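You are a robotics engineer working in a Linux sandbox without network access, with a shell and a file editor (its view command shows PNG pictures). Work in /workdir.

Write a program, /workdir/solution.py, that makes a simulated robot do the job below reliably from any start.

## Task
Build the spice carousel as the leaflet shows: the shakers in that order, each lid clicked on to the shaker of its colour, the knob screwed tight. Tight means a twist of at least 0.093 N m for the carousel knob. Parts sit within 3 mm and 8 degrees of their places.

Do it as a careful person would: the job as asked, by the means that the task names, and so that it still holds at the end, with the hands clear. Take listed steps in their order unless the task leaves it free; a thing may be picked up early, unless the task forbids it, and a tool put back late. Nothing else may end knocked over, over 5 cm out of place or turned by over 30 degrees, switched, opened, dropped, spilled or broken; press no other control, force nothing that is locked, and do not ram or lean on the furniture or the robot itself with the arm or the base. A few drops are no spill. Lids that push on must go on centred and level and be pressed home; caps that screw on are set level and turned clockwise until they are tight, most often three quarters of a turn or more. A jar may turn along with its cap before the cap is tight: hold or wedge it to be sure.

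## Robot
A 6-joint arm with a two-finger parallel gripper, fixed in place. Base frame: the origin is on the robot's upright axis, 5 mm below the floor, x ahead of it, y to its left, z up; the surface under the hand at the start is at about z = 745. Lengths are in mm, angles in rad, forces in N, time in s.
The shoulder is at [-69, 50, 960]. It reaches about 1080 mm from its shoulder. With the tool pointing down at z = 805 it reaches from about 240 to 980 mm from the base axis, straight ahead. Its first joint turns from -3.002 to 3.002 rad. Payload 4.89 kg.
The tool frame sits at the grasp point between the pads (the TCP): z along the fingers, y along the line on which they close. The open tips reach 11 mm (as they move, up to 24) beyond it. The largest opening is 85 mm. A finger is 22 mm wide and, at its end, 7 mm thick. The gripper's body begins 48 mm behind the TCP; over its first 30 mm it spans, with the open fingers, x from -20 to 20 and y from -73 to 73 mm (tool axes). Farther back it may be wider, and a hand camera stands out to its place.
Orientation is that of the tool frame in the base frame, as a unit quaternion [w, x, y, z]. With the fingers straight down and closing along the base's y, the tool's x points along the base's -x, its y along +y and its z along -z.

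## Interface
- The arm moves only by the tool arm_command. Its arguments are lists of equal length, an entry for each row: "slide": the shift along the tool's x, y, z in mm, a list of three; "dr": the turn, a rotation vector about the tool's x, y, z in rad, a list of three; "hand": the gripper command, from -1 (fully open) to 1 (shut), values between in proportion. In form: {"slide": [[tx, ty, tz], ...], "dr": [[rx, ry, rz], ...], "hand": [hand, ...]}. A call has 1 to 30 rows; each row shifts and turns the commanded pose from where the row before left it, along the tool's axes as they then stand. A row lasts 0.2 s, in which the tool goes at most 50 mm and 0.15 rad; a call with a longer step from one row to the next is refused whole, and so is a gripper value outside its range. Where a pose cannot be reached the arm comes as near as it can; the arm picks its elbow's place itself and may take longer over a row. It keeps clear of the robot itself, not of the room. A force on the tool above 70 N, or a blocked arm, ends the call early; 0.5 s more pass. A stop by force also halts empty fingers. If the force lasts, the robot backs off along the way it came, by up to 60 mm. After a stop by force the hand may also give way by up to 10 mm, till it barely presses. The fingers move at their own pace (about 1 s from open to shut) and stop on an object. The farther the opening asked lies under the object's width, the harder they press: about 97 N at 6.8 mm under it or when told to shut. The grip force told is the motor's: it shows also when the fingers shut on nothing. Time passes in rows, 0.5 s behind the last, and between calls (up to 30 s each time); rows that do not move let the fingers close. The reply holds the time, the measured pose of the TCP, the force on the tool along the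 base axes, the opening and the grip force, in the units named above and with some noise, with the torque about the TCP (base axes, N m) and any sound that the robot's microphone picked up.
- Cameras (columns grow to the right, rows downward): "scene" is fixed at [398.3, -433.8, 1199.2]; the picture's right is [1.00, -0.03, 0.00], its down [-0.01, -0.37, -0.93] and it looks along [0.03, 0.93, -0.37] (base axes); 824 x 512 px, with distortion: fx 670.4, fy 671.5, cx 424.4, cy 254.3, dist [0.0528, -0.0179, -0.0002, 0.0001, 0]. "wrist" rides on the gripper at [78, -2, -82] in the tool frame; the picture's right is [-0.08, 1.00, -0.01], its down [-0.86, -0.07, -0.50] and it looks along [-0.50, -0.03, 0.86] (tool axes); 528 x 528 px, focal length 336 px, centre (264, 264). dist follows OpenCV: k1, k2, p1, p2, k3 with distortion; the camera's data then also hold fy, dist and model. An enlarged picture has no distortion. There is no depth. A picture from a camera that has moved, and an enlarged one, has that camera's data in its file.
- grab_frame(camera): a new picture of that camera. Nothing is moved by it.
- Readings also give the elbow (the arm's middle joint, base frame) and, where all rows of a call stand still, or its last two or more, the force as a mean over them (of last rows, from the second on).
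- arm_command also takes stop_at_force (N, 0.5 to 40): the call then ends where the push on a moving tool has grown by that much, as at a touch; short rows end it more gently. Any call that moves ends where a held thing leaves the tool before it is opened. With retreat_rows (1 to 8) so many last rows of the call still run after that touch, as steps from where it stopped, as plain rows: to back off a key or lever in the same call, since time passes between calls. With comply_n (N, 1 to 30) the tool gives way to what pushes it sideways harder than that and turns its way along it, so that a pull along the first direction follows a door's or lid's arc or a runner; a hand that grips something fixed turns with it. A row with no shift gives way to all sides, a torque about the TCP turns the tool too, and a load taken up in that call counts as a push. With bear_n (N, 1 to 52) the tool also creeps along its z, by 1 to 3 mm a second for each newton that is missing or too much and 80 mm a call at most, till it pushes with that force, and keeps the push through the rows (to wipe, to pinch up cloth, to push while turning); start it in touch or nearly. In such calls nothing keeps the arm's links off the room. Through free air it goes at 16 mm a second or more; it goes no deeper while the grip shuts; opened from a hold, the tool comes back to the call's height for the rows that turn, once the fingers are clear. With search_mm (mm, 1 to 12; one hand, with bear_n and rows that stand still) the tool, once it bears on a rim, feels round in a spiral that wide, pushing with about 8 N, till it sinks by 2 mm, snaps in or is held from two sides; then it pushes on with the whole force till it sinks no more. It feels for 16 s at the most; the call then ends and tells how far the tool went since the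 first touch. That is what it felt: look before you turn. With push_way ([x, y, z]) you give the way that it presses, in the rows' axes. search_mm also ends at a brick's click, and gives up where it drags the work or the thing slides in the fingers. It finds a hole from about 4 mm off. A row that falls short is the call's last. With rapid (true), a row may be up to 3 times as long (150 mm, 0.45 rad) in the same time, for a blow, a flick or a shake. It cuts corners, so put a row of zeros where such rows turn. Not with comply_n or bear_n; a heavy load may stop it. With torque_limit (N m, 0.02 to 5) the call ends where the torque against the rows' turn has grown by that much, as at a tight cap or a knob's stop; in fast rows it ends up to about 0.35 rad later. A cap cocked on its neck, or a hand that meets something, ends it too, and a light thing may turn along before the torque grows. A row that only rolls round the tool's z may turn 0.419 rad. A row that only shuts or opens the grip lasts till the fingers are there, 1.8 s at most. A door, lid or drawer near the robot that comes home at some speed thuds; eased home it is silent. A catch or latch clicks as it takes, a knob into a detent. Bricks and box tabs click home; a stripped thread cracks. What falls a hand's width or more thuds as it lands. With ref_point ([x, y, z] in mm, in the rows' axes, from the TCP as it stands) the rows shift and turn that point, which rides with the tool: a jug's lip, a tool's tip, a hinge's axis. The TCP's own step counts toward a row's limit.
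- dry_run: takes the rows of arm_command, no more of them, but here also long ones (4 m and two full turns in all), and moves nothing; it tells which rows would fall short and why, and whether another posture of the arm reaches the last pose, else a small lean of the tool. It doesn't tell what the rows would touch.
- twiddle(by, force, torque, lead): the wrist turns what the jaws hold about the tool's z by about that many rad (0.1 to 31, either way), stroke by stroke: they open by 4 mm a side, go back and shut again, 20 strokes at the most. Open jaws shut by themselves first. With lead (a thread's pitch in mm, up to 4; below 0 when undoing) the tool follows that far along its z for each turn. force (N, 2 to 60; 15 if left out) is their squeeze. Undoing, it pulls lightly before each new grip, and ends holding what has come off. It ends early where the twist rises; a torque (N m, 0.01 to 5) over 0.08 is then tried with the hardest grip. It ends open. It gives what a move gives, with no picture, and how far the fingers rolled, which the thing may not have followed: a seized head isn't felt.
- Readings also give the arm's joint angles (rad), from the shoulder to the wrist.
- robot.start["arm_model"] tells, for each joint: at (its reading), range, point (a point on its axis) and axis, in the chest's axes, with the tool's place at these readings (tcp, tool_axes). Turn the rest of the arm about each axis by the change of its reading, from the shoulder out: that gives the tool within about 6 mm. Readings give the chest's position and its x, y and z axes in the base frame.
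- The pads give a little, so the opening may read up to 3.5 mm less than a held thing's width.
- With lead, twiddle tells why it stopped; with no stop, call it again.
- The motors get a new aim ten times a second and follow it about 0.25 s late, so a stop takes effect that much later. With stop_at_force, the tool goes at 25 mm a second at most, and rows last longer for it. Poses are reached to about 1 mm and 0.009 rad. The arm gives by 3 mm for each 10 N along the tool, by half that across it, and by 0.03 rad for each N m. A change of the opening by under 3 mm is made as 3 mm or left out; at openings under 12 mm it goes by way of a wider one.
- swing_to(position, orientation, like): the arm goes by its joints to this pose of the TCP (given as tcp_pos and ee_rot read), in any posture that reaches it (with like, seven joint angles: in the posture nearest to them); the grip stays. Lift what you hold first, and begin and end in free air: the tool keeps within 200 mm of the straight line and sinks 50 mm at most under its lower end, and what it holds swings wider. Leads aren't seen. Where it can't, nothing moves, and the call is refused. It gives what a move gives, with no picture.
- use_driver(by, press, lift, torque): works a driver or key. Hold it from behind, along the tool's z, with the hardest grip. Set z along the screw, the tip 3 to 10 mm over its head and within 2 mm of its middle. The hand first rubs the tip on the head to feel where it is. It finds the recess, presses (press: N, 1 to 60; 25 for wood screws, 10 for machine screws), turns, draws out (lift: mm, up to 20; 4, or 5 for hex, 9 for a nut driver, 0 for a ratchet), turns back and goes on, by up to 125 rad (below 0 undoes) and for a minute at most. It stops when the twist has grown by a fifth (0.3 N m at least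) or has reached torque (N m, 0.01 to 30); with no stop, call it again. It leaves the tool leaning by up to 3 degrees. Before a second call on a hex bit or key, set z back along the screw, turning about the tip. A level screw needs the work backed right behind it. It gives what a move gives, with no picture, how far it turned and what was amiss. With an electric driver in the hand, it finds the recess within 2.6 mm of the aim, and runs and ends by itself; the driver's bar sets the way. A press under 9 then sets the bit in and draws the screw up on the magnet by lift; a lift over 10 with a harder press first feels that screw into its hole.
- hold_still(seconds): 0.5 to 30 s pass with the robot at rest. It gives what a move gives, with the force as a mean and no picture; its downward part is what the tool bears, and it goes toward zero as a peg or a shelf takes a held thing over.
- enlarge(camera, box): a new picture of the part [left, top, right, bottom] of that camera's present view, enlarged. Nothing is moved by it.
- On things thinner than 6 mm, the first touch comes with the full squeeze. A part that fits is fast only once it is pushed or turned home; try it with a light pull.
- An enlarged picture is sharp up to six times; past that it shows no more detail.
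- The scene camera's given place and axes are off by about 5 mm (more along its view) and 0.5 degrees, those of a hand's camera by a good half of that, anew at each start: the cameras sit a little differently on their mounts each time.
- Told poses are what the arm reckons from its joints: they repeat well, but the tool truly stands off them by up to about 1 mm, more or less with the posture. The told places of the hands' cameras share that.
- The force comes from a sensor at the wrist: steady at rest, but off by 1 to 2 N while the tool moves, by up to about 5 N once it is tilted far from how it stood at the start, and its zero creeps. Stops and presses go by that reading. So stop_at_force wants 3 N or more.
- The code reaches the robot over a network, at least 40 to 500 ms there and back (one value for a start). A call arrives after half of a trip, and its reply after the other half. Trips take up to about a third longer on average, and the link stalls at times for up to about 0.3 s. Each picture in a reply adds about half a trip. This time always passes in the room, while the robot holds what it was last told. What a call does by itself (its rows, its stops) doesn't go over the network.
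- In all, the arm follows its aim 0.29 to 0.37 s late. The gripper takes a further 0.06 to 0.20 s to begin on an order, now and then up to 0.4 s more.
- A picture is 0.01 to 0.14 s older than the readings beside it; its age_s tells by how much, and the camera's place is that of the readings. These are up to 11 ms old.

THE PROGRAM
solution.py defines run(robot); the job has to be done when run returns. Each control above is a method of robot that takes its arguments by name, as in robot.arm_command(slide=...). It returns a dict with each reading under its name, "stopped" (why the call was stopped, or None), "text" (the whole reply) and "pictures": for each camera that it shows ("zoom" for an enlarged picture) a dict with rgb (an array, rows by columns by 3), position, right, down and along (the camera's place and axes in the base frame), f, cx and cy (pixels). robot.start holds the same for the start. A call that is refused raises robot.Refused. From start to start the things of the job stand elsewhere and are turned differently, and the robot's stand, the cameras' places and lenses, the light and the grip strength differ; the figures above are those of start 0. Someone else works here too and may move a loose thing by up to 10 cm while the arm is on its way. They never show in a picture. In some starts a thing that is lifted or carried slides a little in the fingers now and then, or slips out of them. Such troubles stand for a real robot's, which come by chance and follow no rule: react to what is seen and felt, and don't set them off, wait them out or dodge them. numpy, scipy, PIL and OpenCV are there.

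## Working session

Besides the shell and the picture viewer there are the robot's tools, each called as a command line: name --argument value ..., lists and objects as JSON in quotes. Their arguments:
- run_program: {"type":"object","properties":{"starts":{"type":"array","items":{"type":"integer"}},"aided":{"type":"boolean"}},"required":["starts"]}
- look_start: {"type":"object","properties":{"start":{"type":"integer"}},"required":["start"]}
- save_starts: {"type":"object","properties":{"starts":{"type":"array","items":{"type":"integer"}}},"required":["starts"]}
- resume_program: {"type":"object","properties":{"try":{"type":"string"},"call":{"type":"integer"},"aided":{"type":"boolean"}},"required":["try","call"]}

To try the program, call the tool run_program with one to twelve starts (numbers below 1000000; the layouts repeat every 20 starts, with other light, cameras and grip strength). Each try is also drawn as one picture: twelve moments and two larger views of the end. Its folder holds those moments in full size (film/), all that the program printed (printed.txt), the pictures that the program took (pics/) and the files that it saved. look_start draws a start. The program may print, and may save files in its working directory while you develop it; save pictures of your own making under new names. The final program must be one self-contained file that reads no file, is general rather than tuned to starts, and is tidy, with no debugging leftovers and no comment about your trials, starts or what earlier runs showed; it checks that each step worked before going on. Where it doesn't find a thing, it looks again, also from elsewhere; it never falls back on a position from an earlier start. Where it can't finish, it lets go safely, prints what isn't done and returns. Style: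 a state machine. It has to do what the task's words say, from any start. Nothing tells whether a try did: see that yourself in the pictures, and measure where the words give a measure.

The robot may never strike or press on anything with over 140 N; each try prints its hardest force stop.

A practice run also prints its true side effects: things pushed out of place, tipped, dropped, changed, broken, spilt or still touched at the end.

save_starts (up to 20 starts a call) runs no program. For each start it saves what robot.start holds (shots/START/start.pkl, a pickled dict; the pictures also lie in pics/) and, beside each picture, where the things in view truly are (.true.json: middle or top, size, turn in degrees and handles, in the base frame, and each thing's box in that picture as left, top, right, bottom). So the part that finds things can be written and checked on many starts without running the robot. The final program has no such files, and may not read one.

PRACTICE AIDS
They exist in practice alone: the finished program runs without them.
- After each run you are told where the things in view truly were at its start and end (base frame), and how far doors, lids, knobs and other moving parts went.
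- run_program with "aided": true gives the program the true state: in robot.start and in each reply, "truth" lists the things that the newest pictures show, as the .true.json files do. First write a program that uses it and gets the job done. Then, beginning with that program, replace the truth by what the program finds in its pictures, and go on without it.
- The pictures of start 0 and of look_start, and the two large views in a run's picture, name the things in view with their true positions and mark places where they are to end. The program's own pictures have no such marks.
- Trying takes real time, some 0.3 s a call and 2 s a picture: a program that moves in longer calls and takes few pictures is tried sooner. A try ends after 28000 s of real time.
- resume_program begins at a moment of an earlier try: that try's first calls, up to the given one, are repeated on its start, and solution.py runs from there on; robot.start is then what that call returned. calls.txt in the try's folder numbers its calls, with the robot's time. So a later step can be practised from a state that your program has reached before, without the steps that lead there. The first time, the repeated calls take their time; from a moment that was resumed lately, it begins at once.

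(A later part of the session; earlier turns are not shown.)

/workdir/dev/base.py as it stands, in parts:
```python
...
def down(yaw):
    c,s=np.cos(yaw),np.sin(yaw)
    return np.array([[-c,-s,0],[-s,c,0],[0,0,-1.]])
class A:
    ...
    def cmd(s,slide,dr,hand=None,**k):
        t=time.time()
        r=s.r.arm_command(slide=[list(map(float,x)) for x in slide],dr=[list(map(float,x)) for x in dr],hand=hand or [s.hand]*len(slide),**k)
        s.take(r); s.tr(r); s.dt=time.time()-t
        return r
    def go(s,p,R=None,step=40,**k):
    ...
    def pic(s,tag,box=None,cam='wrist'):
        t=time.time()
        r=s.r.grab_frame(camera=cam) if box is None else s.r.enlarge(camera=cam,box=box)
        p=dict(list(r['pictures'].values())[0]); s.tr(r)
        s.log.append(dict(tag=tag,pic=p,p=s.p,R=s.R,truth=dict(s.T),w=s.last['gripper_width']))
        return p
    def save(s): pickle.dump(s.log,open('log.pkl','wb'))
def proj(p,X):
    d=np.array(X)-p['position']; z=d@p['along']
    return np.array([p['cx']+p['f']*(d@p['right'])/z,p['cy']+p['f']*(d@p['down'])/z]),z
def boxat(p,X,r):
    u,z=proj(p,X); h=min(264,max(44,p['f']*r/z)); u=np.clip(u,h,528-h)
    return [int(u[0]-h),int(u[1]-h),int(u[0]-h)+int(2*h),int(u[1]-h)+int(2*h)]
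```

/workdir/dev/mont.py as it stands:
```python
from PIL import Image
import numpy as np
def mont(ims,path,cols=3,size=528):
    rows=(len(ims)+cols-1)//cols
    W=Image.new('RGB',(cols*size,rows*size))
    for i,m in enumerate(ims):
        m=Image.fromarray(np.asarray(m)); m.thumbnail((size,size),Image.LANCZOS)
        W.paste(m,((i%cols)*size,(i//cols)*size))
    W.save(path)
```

View /workdir/v/a.png

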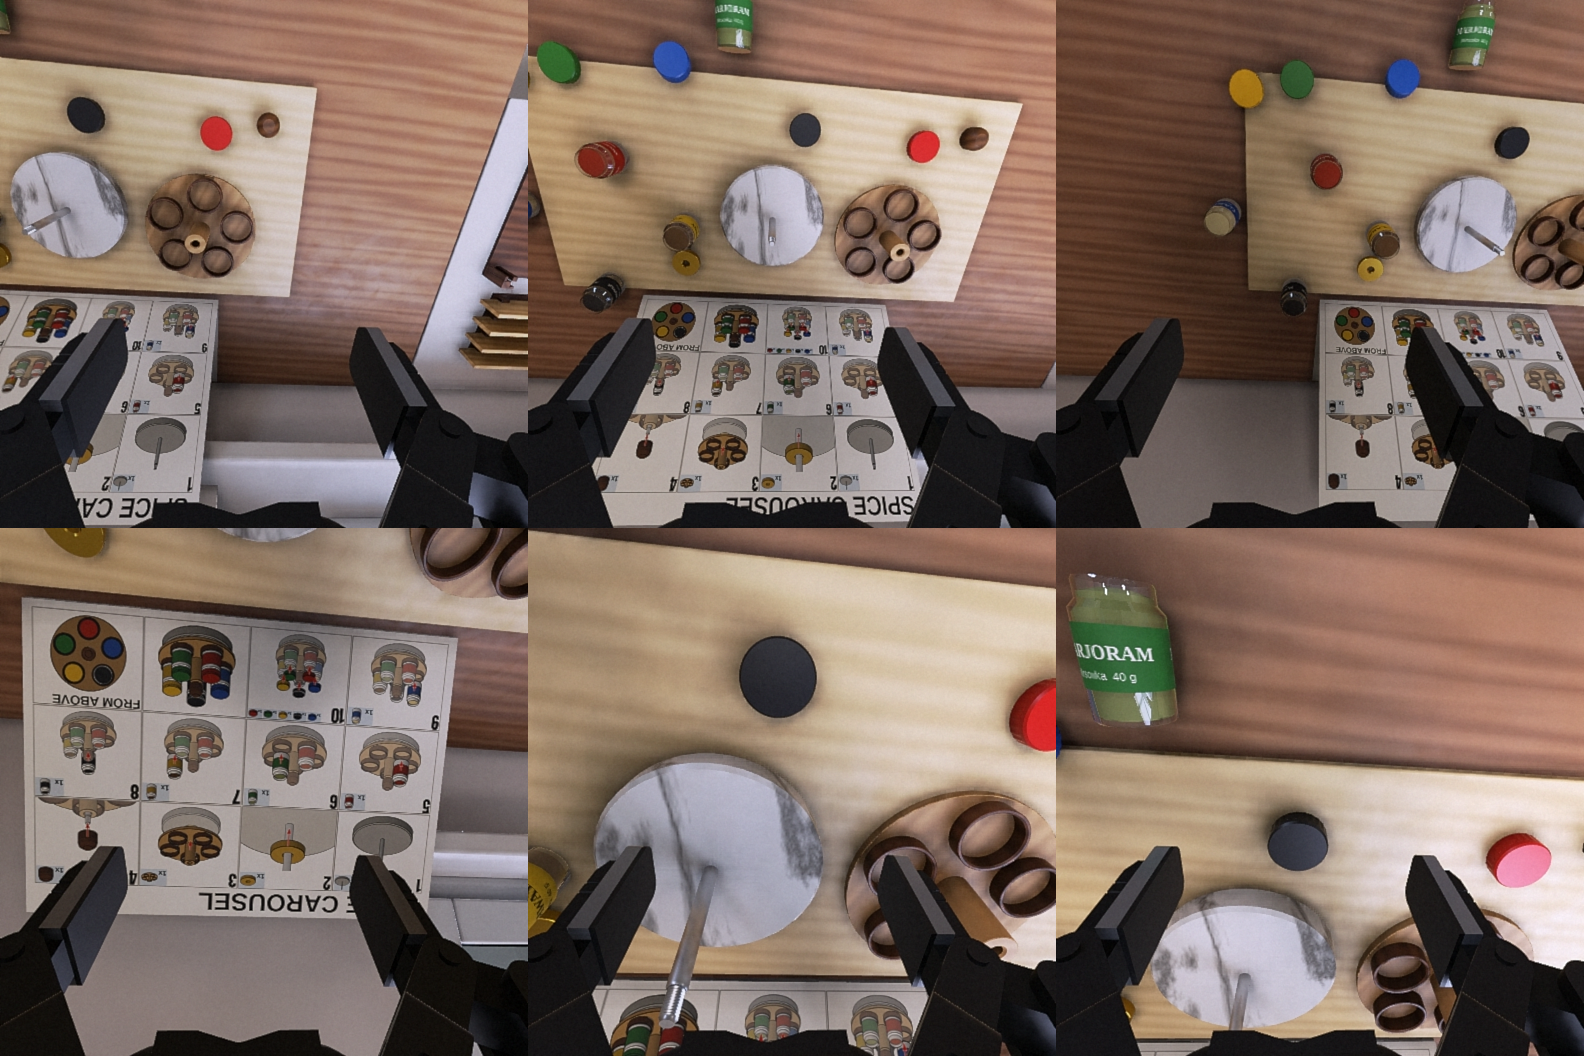

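View /workdir/v/b.png

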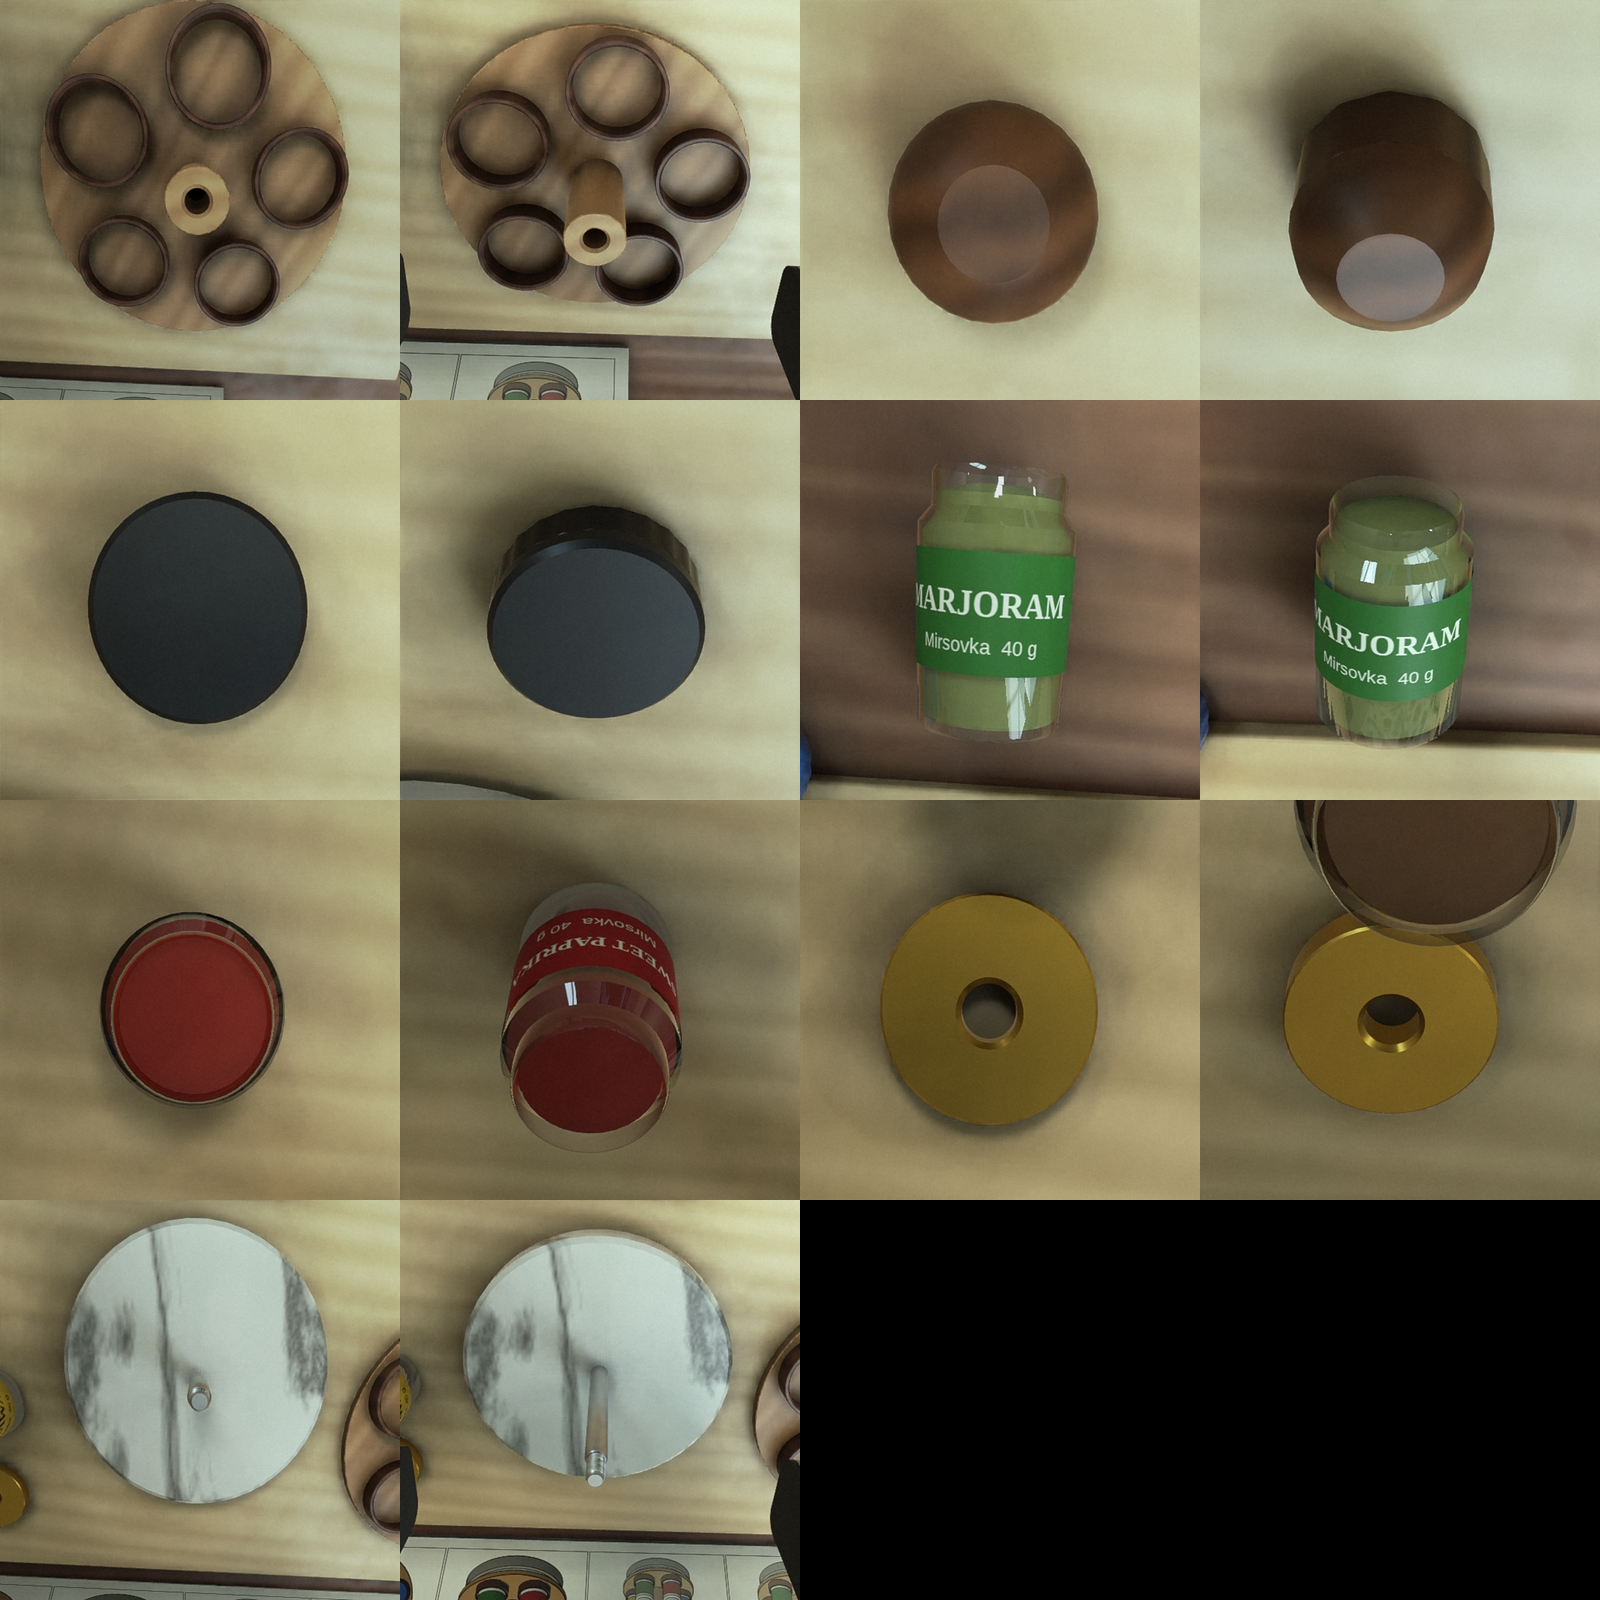

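```bash
cd /workdir && cat dev/base.py > solution.py; cat >> solution.py <<'EOF'
def run(robot):
    a=A(robot)
    F=np.array(a.T['carousel foot']['centre']); yaw=np.radians(a.T['carousel foot']['yaw']+90)
    z0=a.T['carousel foot']['foot_top_z'][0]
    v=np.array([np.cos(yaw),np.sin(yaw),0]); u=np.array([v[1],-v[0],0]); F[2]=z0; Z=np.array([0,0,1.])
    w=robot.start['pictures']['wrist']; cp=a.R.T@(w['position']-a.p); CA=a.R.T@np.array([w['right'],w['down'],w['along']]).T
    def look(tag,c,rad,dist,dy,tilt,up=0.25,side=0):
        R=down(yaw+dy)@Rot.from_rotvec([0,tilt,0]).as_matrix()
        d=R@CA@np.array([side,-up,1]); d/=np.linalg.norm(d)
        p=c-d*dist-R@cp
        a.go([a.p[0],a.p[1],max(a.p[2],z0+170)],a.R)
        a.go([p[0],p[1],max(p[2],z0+170)],R)
        a.go(p,R); a.cmd([[0,0,0]],[[0,0,0]])
        A_=a.R@CA
        pp=dict(position=a.p+a.R@cp,right=A_[:,0],down=A_[:,1],along=A_[:,2],f=w['f'],cx=264,cy=264)
        a.pic(tag,boxat(pp,c,rad))
        return pp
    for dy,tilt,dist,up,side in ((0,0,300,.4,0),(0,-0.5,290,0.15,0),(1.5,-0.1,300,.2,.3),(-1.5,-.1,300,.2,-.3),(0,0.6,300,.3,0),(0,0,480,.2,0)):
        pp=look('foot',F+40*Z,100,dist,dy,tilt,up,side)
        a.pic('tip',boxat(pp,F+107*Z,15))
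    a.pic('grip',None,'scene')
    sc=robot.start['pictures']['scene']
    for name,rad,dist in (('spice turntable',100,280),('carousel knob',25,200),('red shaker lid',30,200),('red paprika shaker',45,220),('blue garlic shaker',45,220),('bearing ring',30,230)):
        c=np.array(a.T[name]['centre'])
        for dy,tilt,up in ((0,0,.42),(1.4,-0.65,0.05),(-1.4,-0.3,.1)):
            if name=='bearing ring': tilt=max(tilt,-0.2)
            look(name,c,rad,dist,dy,tilt,up)
    for dy in (0.6,-0.9):
        a.go(F+220*Z-150*v,down(yaw+dy))
        q,z=proj(sc,a.p+70*Z); a.pic('grip',[int(q[0]-128),int(q[1]-80),int(q[0]+128),int(q[1]+80)],'scene')
    q,z=proj(sc,F+60*Z); a.pic('sfoot',[int(q[0]-72),int(q[1]-45),int(q[0]+72),int(q[1]+45)],'scene')
    a.save()
    print('x'*2500)
EOF
sed -i 's/^        print(.go./        if r["stopped"]: print("go"/' solution.py; sed -i "/'x'\*2500/d" solution.py
```

```text
(no output)
```

run_program --starts '[19]' --aided true

```text
start 19: the program ran to its end; ended at 168 s after 132 calls; force stops 0; side effects: none; picture: runs/005_start19/film.png
truly, at the start (base frame, mm): bearing ring middle [491.0, -37.0, 755.0], turned -10.0 degrees; spice turntable middle [647.0, 229.0, 782.0], turned -132.0 degrees; red paprika shaker middle [568.0, -298.0, 783.0], turned 68.0 degrees; green marjoram shaker middle [534.0, -217.0, 783.0], turned 151.0 degrees; yellow caraway shaker middle [749.0, -329.0, 783.0], turned 69.0 degrees; black pepper shaker middle [527.0, -125.0, 783.0], turned 164.0 degrees; blue garlic shaker middle [715.0, -220.0, 783.0], turned 26.0 degrees; red shaker lid middle [479.0, -263.0, 757.0], turned 151.0 degrees; green shaker lid middle [742.0, -380.0, 757.0], turned -70.0 degrees; yellow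 shaker lid middle [473.0, 241.0, 757.0], turned 55.0 degrees; black shaker lid middle [456.0, 32.0, 755.0], turned 125.0 degrees; blue shaker lid middle [505.0, -399.0, 749.0], turned 167.0 degrees; carousel knob middle [492.0, 136.0, 764.0], turned -96.0 degrees; carousel foot middle [642.0, -39.0, 809.0], turned -91.0 degrees; carousel parts board middle [622.0, -39.0, 746.0], turned -91.0 degrees; spice carousel leaflet middle [898.0, -41.0, 874.0], turned -92.0 degrees
truly, at the end (base frame, mm): bearing ring middle [491.0, -37.0, 755.0], turned -10.0 degrees; spice turntable middle [647.0, 229.0, 782.0], turned -132.0 degrees; red paprika shaker middle [568.0, -298.0, 783.0], turned 68.0 degrees; green marjoram shaker middle [534.0, -217.0, 783.0], turned 151.0 degrees; yellow caraway shaker middle [749.0, -329.0, 783.0], turned 69.0 degrees; black pepper shaker middle [527.0, -125.0, 783.0], turned 164.0 degrees; blue garlic shaker middle [715.0, -220.0, 783.0], turned 26.0 degrees; red shaker lid middle [479.0, -263.0, 757.0], turned 151.0 degrees; green shaker lid middle [742.0, -380.0, 757.0], turned -70.0 degrees; yellow shaker lid middle [473.0, 241.0, 757.0], turned 55.0 degrees; black shaker lid middle [456.0, 32.0, 755.0], turned 125.0 degrees; blue shaker lid middle [505.0, -399.0, 749.0], turned 167.0 degrees; carousel knob middle [492.0, 136.0, 764.0], turned -96.0 degrees; carousel foot middle [642.0, -39.0, 809.0], turned -91.0 degrees; carousel parts board middle [622.0, -39.0, 746.0], turned -91.0 degrees; spice carousel leaflet middle [898.0, -41.0, 874.0], turned -92.0 degrees
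```

```bash
cd /workdir/dev; python3 -c "
import pickle
from mont import mont
L=pickle.load(open('../runs/005_start19/log.pkl','rb'))
print([(i,l['tag']) for i,l in enumerate(L)])
mont([L[i]['pic']['rgb'] for i in (2,3,14,17,20,23,26,31,32)],'../v/a.png',3,528)
"
```

```text
[(0, 'foot'), (1, 'tip'), (2, 'foot'), (3, 'tip'), (4, 'foot'), (5, 'tip'), (6, 'foot'), (7, 'tip'), (8, 'foot'), (9, 'tip'), (10, 'foot'), (11, 'tip'), (12, 'grip'), (13, 'spice turntable'), (14, 'spice turntable'), (15, 'spice turntable'), (16, 'carousel knob'), (17, 'carousel knob'), (18, 'carousel knob'), (19, 'red shaker lid'), (20, 'red shaker lid'), (21, 'red shaker lid'), (22, 'red paprika shaker'), (23, 'red paprika shaker'), (24, 'red paprika shaker'), (25, 'blue garlic shaker'), (26, 'blue garlic shaker'), (27, 'blue garlic shaker'), (28, 'bearing ring'), (29, 'bearing ring'), (30, 'bearing ring'), (31, 'grip'), (32, 'grip'), (33, 'sfoot')]
```

View /workdir/v/a.png

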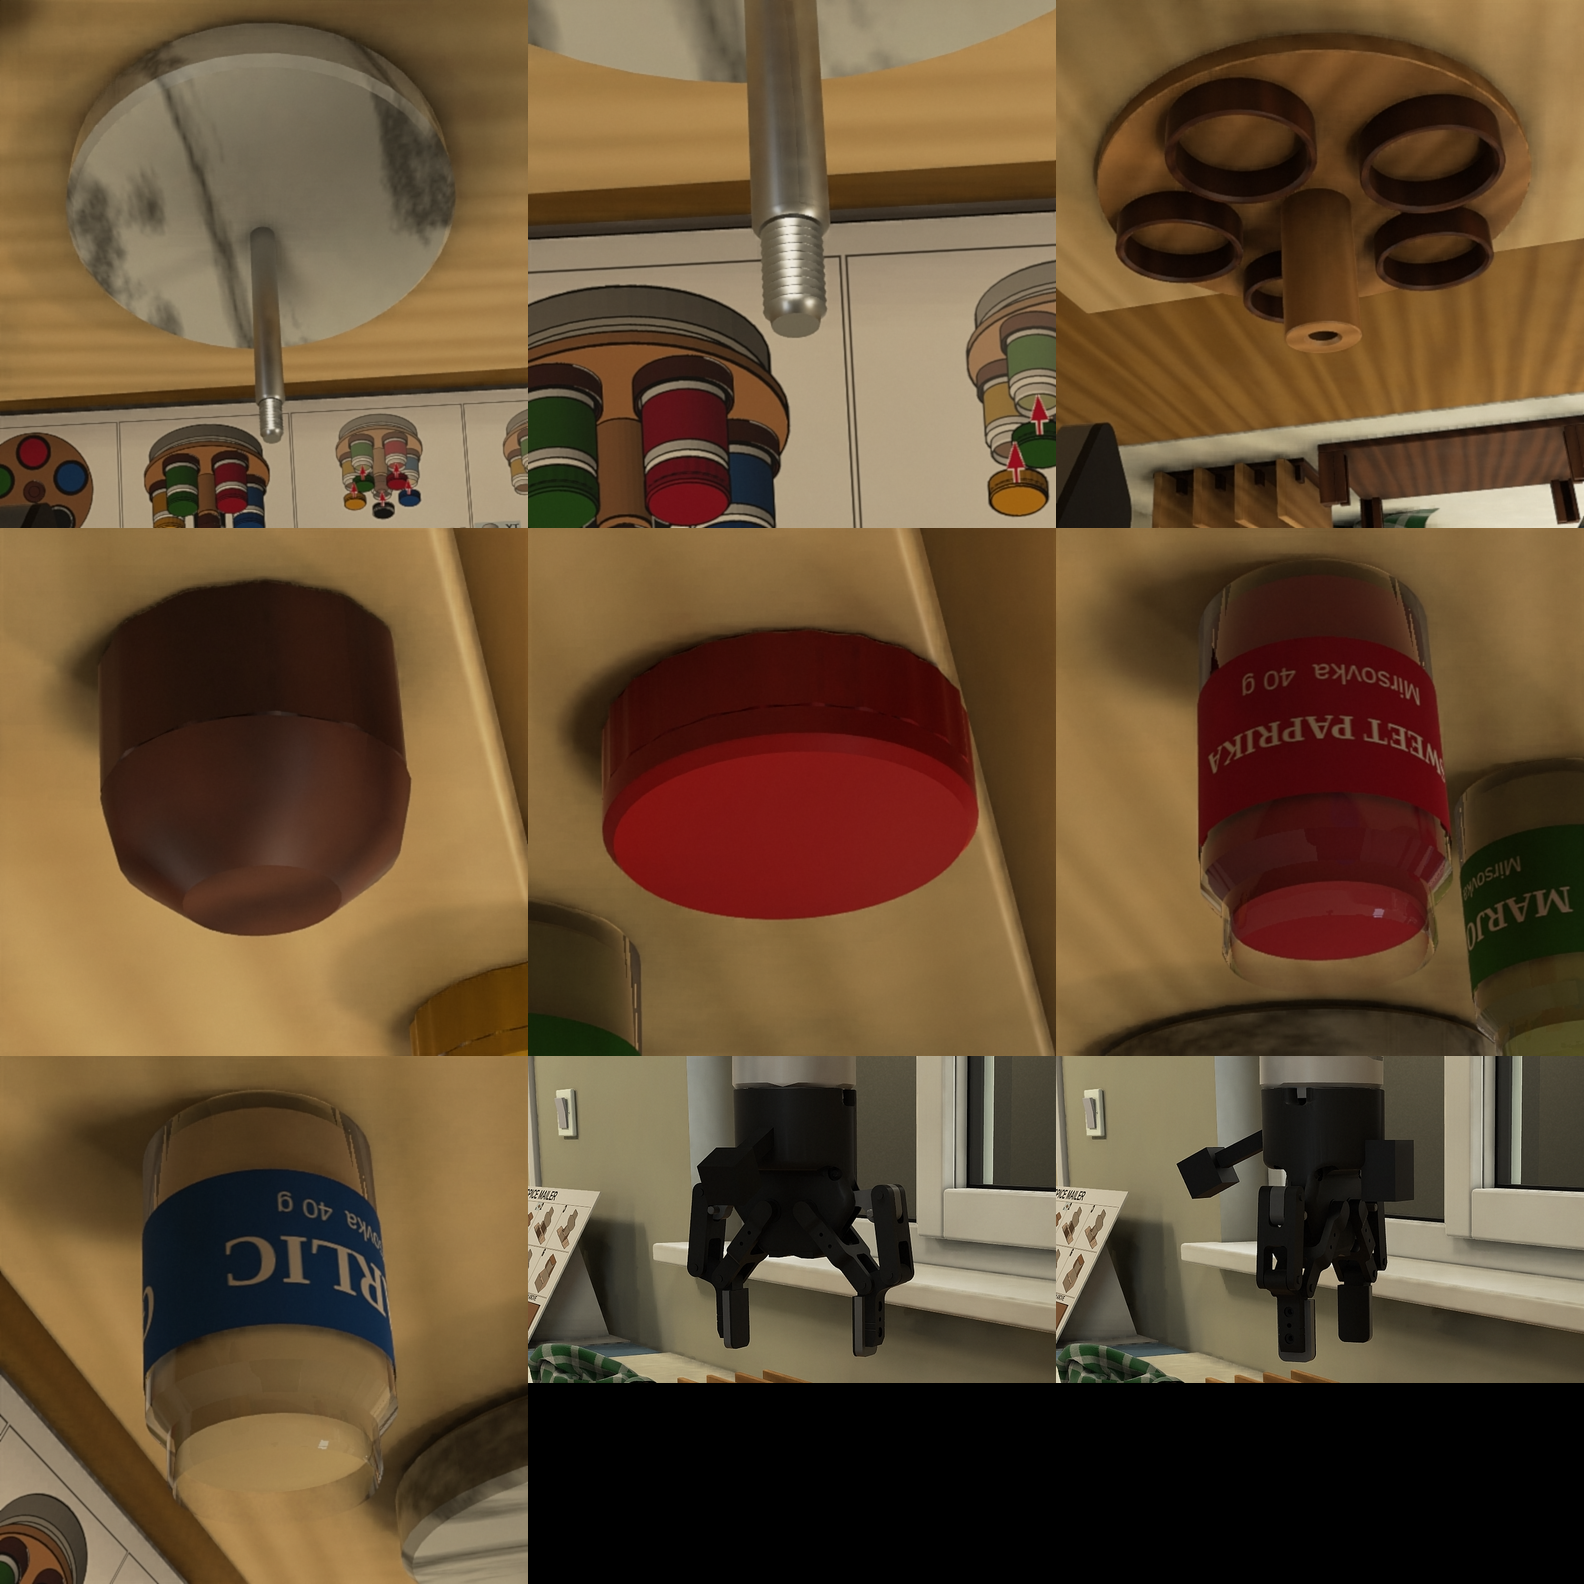

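```bash
mkdir -p /workdir/src && cd /workdir/src && cat > 00_head.py <<'EOF'
"""Builds the spice carousel: bearing ring, turntable, knob, shakers, lids.

All parts are solids of revolution. They are found, and measured on the table,
in the hand and in their places, by fitting their outlines to pictures of the
wrist camera. Lengths are in mm, angles in rad, forces in N.
"""
import itertools

import cv2
import numpy as np
from scipy import ndimage
from scipy.optimize import linear_sum_assignment
from scipy.spatial.transform import Rotation

UP = np.array([0.0, 0.0, 1.0])
COLOURS = ("red", "green", "yellow", "black", "blue")


# ---------------------------------------------------------------- geometry

def unit(v):
    v = np.asarray(v, float)
    return v / np.maximum(np.linalg.norm(v, axis=-1, keepdims=True), 1e-12)


def turn(rotvec):
    return Rotation.from_rotvec(rotvec).as_matrix()


def rotvec_of(matrix):
    return Rotation.from_matrix(matrix).as_rotvec()


def angle_between(a, b):
    return float(np.arctan2(np.linalg.norm(np.cross(a, b)), np.dot(a, b)))


def align(a, b):
    """The least rotation that takes direction a to direction b."""
    axis = np.cross(a, b)
    if np.linalg.norm(axis) < 1e-9:
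        axis = np.cross(a, [0.6, 0.8, 0.0])
    return turn(unit(axis) * angle_between(a, b))


def heading(angle):
    return np.array([np.cos(angle), np.sin(angle), 0.0])


def bearing(v):
    return float(np.arctan2(v[1], v[0]))


def wrap(angle):
    return (angle + np.pi) % (2 * np.pi) - np.pi


def level_distance(a, b):
    return float(np.hypot(a[0] - b[0], a[1] - b[1]))


def at_height(point, z):
    return np.array([point[0], point[1], z])


def tool_down(yaw, lean=0.0):
    """Tool axes with the fingers down and the camera looking toward heading yaw.

    A positive lean swings the camera up over the fingers.
    """
    return turn(UP * yaw) @ np.diag([-1.0, 1.0, -1.0]) @ turn([0.0, lean, 0.0])


class Pose:
    """A rigid placement: origin p and axes R (columns)."""

    def __init__(self, p, R=None):
        self.p = np.array(p, float)
        self.R = np.eye(3) if R is None else np.array(R, float)

    def __matmul__(self, other):
        return Pose(self.p + self.R @ other.p, self.R @ other.R)

    def __call__(self, points):
        return np.asarray(points, float) @ self.R.T + self.p

    def inverse(self):
        return Pose(-self.R.T @ self.p, self.R.T)

    def moved(self, shift):
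        return Pose(self.p + shift, self.R)

    def toward(self, other, share):
        spin = rotvec_of(self.R.T @ other.R)
        return Pose(self.p + share * (other.p - self.p), self.R @ turn(share * spin))

    @property
    def axis(self):
        return self.R[:, 2]

    @property
    def tilt(self):
        return angle_between(self.axis, UP)


EOF
cat > 10_shapes.py <<'EOF'
# ------------------------------------------------------------------ shapes

class Lathe:
    """A surface of revolution, from rows of (radius, height, crease).

    The rows run outward along the underside, up the wall and inward over the
    top. crease weighs a corner as an edge when it is not on the silhouette;
    the rim of a hole has a negative one and is seen only from its open side.
    """

    def __init__(self, rows, centre=(0.0, 0.0)):
        self.rows = np.array(rows, float)
        self.centre = np.array([centre[0], centre[1], 0.0])

    def outline(self, eye, spacing):
        """Points, tangents and weights of the edges that are seen from eye."""
        r, h, crease = self.rows.T
        out, up = unit(np.column_stack([np.diff(h), -np.diff(r)])).T
        eye = eye - self.centre
        away, side = np.hypot(eye[0], eye[1]), bearing(eye)
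        pieces = []
        for i in range(1, len(r) - 1):
            count = int(np.clip(2 * np.pi * r[i] / spacing, 16, 160))
            phi = (np.arange(count) + 0.5) * 2 * np.pi / count
            below, above = (out[j] * (away * np.cos(phi - side) - r[i])
                            + up[j] * (eye[2] - h[i]) > 0 for j in (i - 1, i))
            weight = np.where(below & above, abs(crease[i]), 0.0)
            if crease[i] >= 0:
                weight[below != above] = 1.0
            else:
                face = below if abs(up[i - 1]) > abs(up[i]) else above
                weight[face] = -crease[i]
            c, s, zero = np.cos(phi), np.sin(phi), np.zeros(count)
            pieces.append(np.column_stack([r[i] * c, r[i] * s, h[i] + zero, -s, c, zero, weight])[weight > 0])
        for j in np.flatnonzero(out > 0.05):
            cosine = (r[j] - up[j] * (eye[2] - h[j]) / out[j]) / max(away, 1e-6)
            length = np.hypot(r[j + 1] - r[j], h[j + 1] - h[j])
            count = int(length * away / np.linalg.norm(eye) / spacing + 0.5)
            if abs(cosine) >= 1 or count == 0:
                continue
            share = (np.arange(count)[:, None] + 0.5) / count
            for phi in (side - np.arccos(cosine), side + np.arccos(cosine)):
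                a, b = (r[k] * heading(phi) + h[k] * UP for k in (j, j + 1))
                pieces.append(np.column_stack([a + share * (b - a), np.tile(np.append(unit(b - a), 1.0), (count, 1))]))
        edges = np.vstack(pieces)
        edges[:, :3] += self.centre
        return edges


class Shape:
    """A part at its nominal size; its origin is the middle of its underside."""

    def __init__(self, radius, height, surfaces, keyed=False):
        self.radius, self.height, self.surfaces, self.keyed = radius, height, surfaces, keyed

    def outline(self, pose, scale, eye, spacing):
        eye = pose.inverse()(eye) / scale
        edges = np.vstack([surface.outline(eye, spacing) for surface in self.surfaces])
        return pose(edges[:, :3] * scale), edges[:, 3:6] @ pose.R.T, edges[:, 6]


EOF
cat > 20_vision.py <<'EOF'
# ------------------------------------------------------------------ vision

def sample(image, uv):
    """Bilinear samples of image at pixel places uv (any shape by 2)."""
    grid = np.asarray(uv, np.float32).reshape(len(uv), -1, 2)
    values = cv2.remap(image, grid, None, cv2.INTER_LINEAR, borderMode=cv2.BORDER_REPLICATE)
    return values.reshape(uv.shape[:-1] + image.shape[2:])


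class View:
    """A picture of the wrist camera, with the camera's place and a mask of the hand."""

    def __init__(self, picture, mount_error):
        self.rgb = picture["rgb"]
        axes = np.column_stack([picture["right"], picture["down"], picture["along"]])
        self.told = Pose(picture["position"], Rotation.from_matrix(axes).as_matrix())
        self.camera = self.told @ mount_error
        self.f = picture["f"]
        self.c = np.array([picture["cx"], picture["cy"]]) - 0.5
        self.free = np.zeros(self.rgb.shape[:2], np.uint8)
        self.free[3:-3, 3:-3] = 1
        smooth = cv2.GaussianBlur(self.rgb.astype(np.float32), (0, 0), 0.9)
        tone = np.log(smooth + 0.25 * np.median(smooth) + 5)
        self.tone = tone - 0.55 * tone.mean(axis=2, keepdims=True)

    def project(self, points):
        local = (points - self.camera.p) @ self.camera.R
        return self.c + self.f * local[..., :2] / np.maximum(local[..., 2:], 1.0)

    def shows(self, uv):
        size = np.array(self.free.shape[::-1]) - 1
        at = np.clip(np.round(uv), 0, size).astype(int)
        return self.free[at[..., 1], at[..., 0]] > 0

    def hide(self, points):
        """Masks what lies behind the convex body with these corners."""
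        uv = np.clip(self.project(points), -5000, 5000).astype(np.int32)
        cv2.fillConvexPoly(self.free, cv2.convexHull(uv), 0)

    def pixel_size(self, point):
        return float(np.linalg.norm(point - self.camera.p) / self.f)


class EdgeMatch:
    """For each outline point of a shape, the nearest clear edge across it in one view."""

    def __init__(self, view, shape, pose, scale, reach):
        self.pixel = view.pixel_size(pose.p)
        points, tangents, weight = shape.outline(pose, scale, view.camera.p, max(1.2, 2.0 * self.pixel))
        uv = view.project(points)
        along = unit(view.project(points + 0.1 * tangents) - uv)
        normal = np.column_stack([along[:, 1], -along[:, 0]])
        width = max(reach / self.pixel, 1.2)
        seen = view.shows(uv)
        self.whole = weight.sum()
        self.points, self.normal, self.weight = points[seen], normal[seen], weight[seen]
        self.offset = self.strength = np.zeros(0)
        if not seen.any():
            return
        steps = np.linspace(-1, 1, 2 * int(min(1.5 * width, 40)) + 7) * (1.5 * width + 2)
        line = uv[seen, None] + steps[:, None] * self.normal[:, None]
        across, aside = 0.8 * self.normal[:, None], 1.2 * along[seen, None]
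        across = across * max(1.0, steps[1] - steps[0])
        a, b, c, d = (sample(view.tone, line + i * across + j * aside) for i in (1, -1) for j in (1, -1))
        edge = (np.linalg.norm(a + b - c - d, axis=2) - 0.7 * np.linalg.norm(a - b + c - d, axis=2)) / 2
        edge = np.maximum(edge, 0) * view.shows(line)
        left, middle, right = edge[:, :-2], edge[:, 1:-1], edge[:, 2:]
        merit = np.sqrt(middle) * np.exp(-0.5 * (steps[1:-1] / width) ** 2) * (middle >= left) * (middle > right)
        best = (np.arange(len(edge)), merit.argmax(axis=1))
        bend = np.maximum(2 * middle[best] - left[best] - right[best], 1e-9)
        fine = np.clip(0.5 * (right[best] - left[best]) / bend, -0.5, 0.5)
        self.offset = steps[1:-1][best[1]] + fine * (steps[1] - steps[0])
        self.strength = (merit[best] > 0) * middle[best] ** 2 / (middle[best] ** 2 + 0.04 ** 2)

    def support(self):
        """Summed weight of the points that lie on an edge."""
        tolerance = 0.7 + 0.25 / self.pixel
        return float(np.sum(self.weight * self.strength * np.exp(-0.5 * (self.offset / tolerance) ** 2)))

    def equations(self, view, pose, scale, reach):
        """Weighted rows for a change of [place, turn, scale, camera's place, camera's turn]."""
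        local = (self.points - view.camera.p) @ view.camera.R
        depth = local[:, 2:]
        slope = np.column_stack([self.normal, -np.sum(self.normal * local[:, :2] / depth, axis=1)]) * view.f / depth
        pull, arm = slope @ view.camera.R.T, self.points - pose.p
        rows = np.column_stack([pull, np.cross(arm, pull) @ pose.R, np.sum(arm * pull, axis=1) / scale,
                                -slope, np.cross(slope, local)])
        spread = max(0.6 * reach / self.pixel, 0.6)
        trust = np.sqrt(self.weight * self.strength) / (1 + (self.offset / spread) ** 2) / (3 * spread)
        return rows * trust[:, None], self.offset * trust


def fit_shape(shape, pose, scale, views, reaches, play=(20.0, 20.0, 20.0), tilt_play=0.3, frame=None):
    """Moves pose until the shape's outline lies on the edges of all views.

    reaches are the search widths of the rounds. play (along the axes of frame)
    and tilt_play say how far from the given pose the part is expected to be.
    Returns the pose and the share of the visible outline that lies on edges.
    """
    first = pose
    frame = np.eye(3) if frame is None else frame
    stiff = np.zeros((6, 6))
    stiff[:3, :3] = frame.T / np.array(play)[:, None]
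    stiff[3:, 3:] = np.diag([1 / tilt_play, 1 / tilt_play, 1.0 if shape.keyed else 1e3])
    for reach in reaches:
        gone = np.concatenate([pose.p - first.p, rotvec_of(first.R.T @ pose.R)])
        systems = [EdgeMatch(v, shape, pose, scale, reach).equations(v, pose, scale, reach) for v in views]
        rows = np.vstack([s[0][:, :6] for s in systems] + [stiff])
        step = np.linalg.lstsq(rows, np.concatenate([s[1] for s in systems] + [-stiff @ gone]), rcond=None)[0]
        pose = Pose(pose.p + step[:3], pose.R @ turn(step[3:]))
    return pose, fit_quality(shape, pose, scale, views)


def fit_quality(shape, pose, scale, views):
    matches = [EdgeMatch(view, shape, pose, scale, 0.5) for view in views]
    visible = sum(m.weight.sum() for m in matches)
    least = 0.4 * min(len(views), 3) * np.mean([m.whole for m in matches])
    return sum(m.support() for m in matches) / max(visible, least, 1e-6)


EOF
cat > ../dev/meas.py <<'EOF'
import pickle,sys
exec(open('/workdir/src/00_head.py').read()+open('/workdir/src/10_shapes.py').read()+open('/workdir/src/20_vision.py').read())
from mont import mont
np.set_printoptions(precision=2,suppress=True,linewidth=200)
def draw(v,shape,pose,scale,im=None,col=(0,255,255)):
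    im=v.rgb.copy() if im is None else im
    P,T,w=shape.outline(pose,scale,v.camera.p,max(1.2,4*v.pixel_size(pose.p)))
    for u in v.project(P): cv2.circle(im,(int(u[0]*16),int(u[1]*16)),10,col,-1,cv2.LINE_AA,4)
    return im
def joint(items,scale,err,reaches,cal=True):
    """items: [shape,pose,views,freedims]; free dims: list of lists of (surf,row,col); fits all"""
    for reach in reaches:
        n=6+sum(6+len(it[3]) for it in items); A=[];B=[];o=6
        for it in items:
            shape,pose,views,dims=it
            for v in views:
                v.camera=v.told@err
                m=EdgeMatch(v,shape,pose,scale,reach); r,b=m.equations(v,pose,scale,reach)
                M=np.zeros((len(b),n)); M[:,:6]=r[:,7:]; M[:,o:o+6]=r[:,:6]
                loc=pose.inverse()(m.points)/scale; pull=r[:,:3]@pose.R*scale
                for k,dm in enumerate(dims):
                    for (si,ri,ci) in dm:
                        S=shape.surfaces[si]; l=loc-S.centre; rr=np.hypot(l[:,0],l[:,1]); rad=unit(l*[1,1,0])
                        if ci==2:
                            on=np.zeros(len(l),bool)
                            for row in S.rows: on|=abs(rr-row[0])<1e-4
                            M[on,o+6+k]+=pull[on]@unit(S.centre); continue
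                        on=(abs(rr-S.rows[ri,0])<1e-4)&(abs(l[:,2]-S.rows[ri,1])<1e-4)
                        M[on,o+6+k]+=(pull[on]*rad[on]).sum(1) if ci==0 else pull[on,2]
                A.append(M);B.append(b)
            P=np.zeros((3+len(dims),n)); P[0,o+3]=P[1,o+4]=100; P[2,o+5]=1 if shape.keyed else 1e3
            for k in range(len(dims)): P[3+k,o+6+k]=0.5 if reach<2.1 else 1e3
            A.append(P);B.append(np.zeros(len(P))); o+=6+len(dims)
        P=np.zeros((6,n)); P[:,:6]=np.diag([.3]*3+[200]*3)*(1 if cal else 1e5); A.append(P); B.append(-P[:,:6]@np.r_[err.p,rotvec_of(err.R)]*cal)
        x=np.linalg.lstsq(np.vstack(A),np.concatenate(B),rcond=None)[0]
        err=err@Pose(x[:3],turn(x[3:6])); o=6
        for it in items:
            it[1]=Pose(it[1].p+x[o:o+3],it[1].R@turn(x[o+3:o+6]))
            for k,dm in enumerate(it[3]):
                for (si,ri,ci) in dm:
                    S=it[0].surfaces[si]
                    if ci==2: S.centre=S.centre+unit(S.centre)*x[o+6+k]
                    else: S.rows[ri,ci]+=x[o+6+k]
            o+=6+len(it[3])
    return err
EOF
cat > ../dev/m1.py <<'EOF'
exec(open('meas.py').read())
L=pickle.load(open('../runs/005_start19/log.pkl','rb')); T=L[-1]['truth']; s=0.975
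err=Pose([0,0,0])
V=lambda *tags:[View(l['pic'],err) for l in L if l['tag'] in tags]
def P(n): t=T[n]; return Pose([t['centre'][0],t['centre'][1],t['foot_top_z'][0]],turn(UP*np.radians(t['yaw'])))
foot=Shape(77.5,120,[Lathe([(0,1.5,0),(77.5,1.5,1),(77.5,17,.4),(74.5,20,.4),(0,20,0)]),Lathe([(5.2,20,0),(5.2,21,0),(5.2,106,0.5),(4,106,0)]),Lathe([(4,107,0),(4,119,0),(3,120,.5),(0,120,0)])])
lid=Shape(21.7,15,[Lathe([(0,0,0),(21.5,0,1),(21.5,13.6,.4),(20.2,15,.4),(0,15,0)])])
ring=Shape(22,10,[Lathe([(0,0,0),(22,0,1),(22,9.4,.3),(21.4,10,.3),(6.8,10,-.6),(5.6,8.8,-.6),(5.6,0,0)])])
knob=Shape(16,28,[Lathe([(0,0,0),(15.7,0,1),(15.8,16,.4),(13.5,23.5,0),(8,28,.4),(0,28,0)])])
def shk(): return Shape(21.5,67,[Lathe([(21.5,16.9,0),(21.5,17,1),(21.5,46,1),(21.5,46.1,0)]),Lathe([(15.8,56,0),(15.8,60.5,.6),(0,60.5,0)])])
tt=Shape(85.5,66,[Lathe([(0,0,0),(85.5,0,1),(85.5,7,.3),(0,7,0)]),Lathe([(13,25,0),(13,65.5,.6),(7,65.5,-.5),(5.6,64,-.7),(5.6,0,0)])]+[Lathe([(26,7,0),(26,7.1,1),(26,20,.4),(22.5,20,-.7),(22.5,7,0)],58*heading(k*2*np.pi/5)) for k in range(5)],True)
items=[[foot,P('carousel foot'),V('foot'),[]],[lid,P('red shaker lid'),V('red shaker lid'),[]],[ring,P('bearing ring'),V('bearing ring'),[]],[knob,P('carousel knob'),V('carousel knob'),[]]]
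err=joint(items,s,err,[6,5,4,3,3,2,2,1,1]); print(err.p,np.degrees(rotvec_of(err.R)))
vs=V('spice turntable'); p=P('spice turntable')
best=max((fit_shape(tt,Pose(p.p,turn(UP*a)),s,vs,[4,3,2,1]) for a in np.arange(0,1.26,.1)),key=lambda r:r[1])
items[0][2]=V('foot','tip')
items[0][3]=[[(0,1,0),(0,2,0)],[(0,2,1)],[(0,3,0)],[(0,3,1),(0,4,1)],[(0,0,1),(0,1,1)],[(1,0,0),(1,1,0),(1,2,0)],[(1,2,1),(1,3,1)],[(2,0,0),(2,1,0)],[(2,1,1)],[(2,2,0)]]
items[1][3]=[[(0,1,0)],[(0,2,0)],[(0,2,1)],[(0,3,0)],[(0,3,1),(0,4,1)]]
items[2][3]=[[(0,1,0),(0,2,0)],[(0,2,1)],[(0,3,0)],[(0,3,1),(0,4,1)],[(0,4,0)],[(0,5,0),(0,6,0)],[(0,5,1)]]
items[3][3]=[[(0,1,0)],[(0,2,0)],[(0,2,1)],[(0,3,0)],[(0,3,1)],[(0,4,0)],[(0,4,1),(0,5,1)]]
sd=[[(0,k,0) for k in range(4)],[(0,2,1),(0,3,1)],[(1,0,0),(1,1,0)],[(1,1,1),(1,2,1)]]
items+=[[shk(),P(n),V(n),sd] for n in ('red paprika shaker','blue garlic shaker')]
R5=range(2,7)
items+=[[tt,best[0],vs,[[(0,1,0),(0,2,0)],[(0,2,1),(0,3,1)],[(1,0,0),(1,1,0)],[(1,1,1),(1,2,1)],[(1,2,0)],[(1,3,0),(1,4,0)],[(1,3,1)],[(k,0,2) for k in R5],[(k,j,0) for k in R5 for j in (0,1,2)],[(k,j,0) for k in R5 for j in (3,4)],[(k,j,1) for k in R5 for j in (2,3)],[(k,j,1) for k in R5 for j in (0,1)]]]]
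err=joint(items,s,err,[3,2,2,2,1.5,1.5,1,1,1,.7,.7,.5,.5,.4,.3,.3,.3]); print(err.p,np.degrees(rotvec_of(err.R)))
ims=[]
for it in items:
    print(it[1].p,np.degrees(it[1].tilt).round(2),round(fit_quality(it[0],it[1],s,it[2]),2))
    for S in it[0].surfaces[:3]: print('   ',S.rows[:,:2].round(2).tolist(),np.linalg.norm(S.centre).round(2))
    ims.append(draw(it[2][2 if it[0] is foot else 1],it[0],it[1],s))
ims[4]=draw(items[0][2][3],foot,items[0][1],s)
mont(ims[:1]+ims[2:],'../v/a.png',3,528)
EOF
cd ../dev && time python3 m1.py
```

```text
[ 0.29  2.32 -3.19] [ 0.12 -0.03  0.29]
[ 0.19  2.63 -3.89] [ 0.14 -0.03  0.46]
[642.56 -39.42 755.34] 0.35 0.54
    [[0.0, -0.87], [77.62, -0.87], [77.62, 16.93], [74.55, 20.13], [0.0, 20.13]] 0.0
    [[4.43, 20.0], [4.43, 21.0], [4.43, 104.61], [4.0, 104.61]] 0.0
    [[3.17, 107.0], [3.17, 120.14], [3.23, 120.0], [0.0, 120.0]] 0.0
[ 479.33 -263.46  750.25] 0.78 0.87
    [[0.0, 0.0], [21.13, 0.0], [21.66, 13.59], [21.64, 13.87], [0.0, 13.87]] 0.0
[492.06 -37.69 750.99] 0.15 0.88
    [[0.0, 0.0], [21.87, 0.0], [21.87, 8.91], [21.86, 8.87], [5.5, 8.87], [5.59, 8.3], [5.59, 0.0]] 0.0
[492.71 136.32 750.61] 0.26 0.75
    [[0.0, 0.0], [15.77, 0.0], [15.89, 15.42], [14.24, 22.01], [7.96, 27.59], [0.0, 27.59]] 0.0
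[ 568.66 -298.8   750.81] 0.28 0.75
    [[21.4, 16.9], [21.4, 17.0], [21.4, 46.84], [21.4, 46.94]] 0.0
    [[16.83, 56.0], [16.83, 59.69], [0.0, 59.69]] 0.0
[ 715.2  -219.87  751.24] 0.23 0.78
    [[21.6, 16.9], [21.6, 17.0], [21.6, 46.67], [21.6, 46.77]] 0.0
    [[16.73, 56.0], [16.73, 59.75], [0.0, 59.75]] 0.0
[647.83 229.19 750.8 ] 0.09 0.66
    [[0.0, 0.0], [85.66, 0.0], [85.66, 6.68], [0.0, 6.68]] 0.0
    [[14.42, 25.0], [14.42, 64.75], [5.35, 64.75], [5.29, 63.66], [5.29, 0.0]] 0.0
    [[25.58, 8.03], [25.58, 8.13], [25.58, 20.09], [22.12, 20.09], [22.12, 7.0]] 56.84
real	0m5.210s
user	0m8.583s
sys	0m0.235s
```

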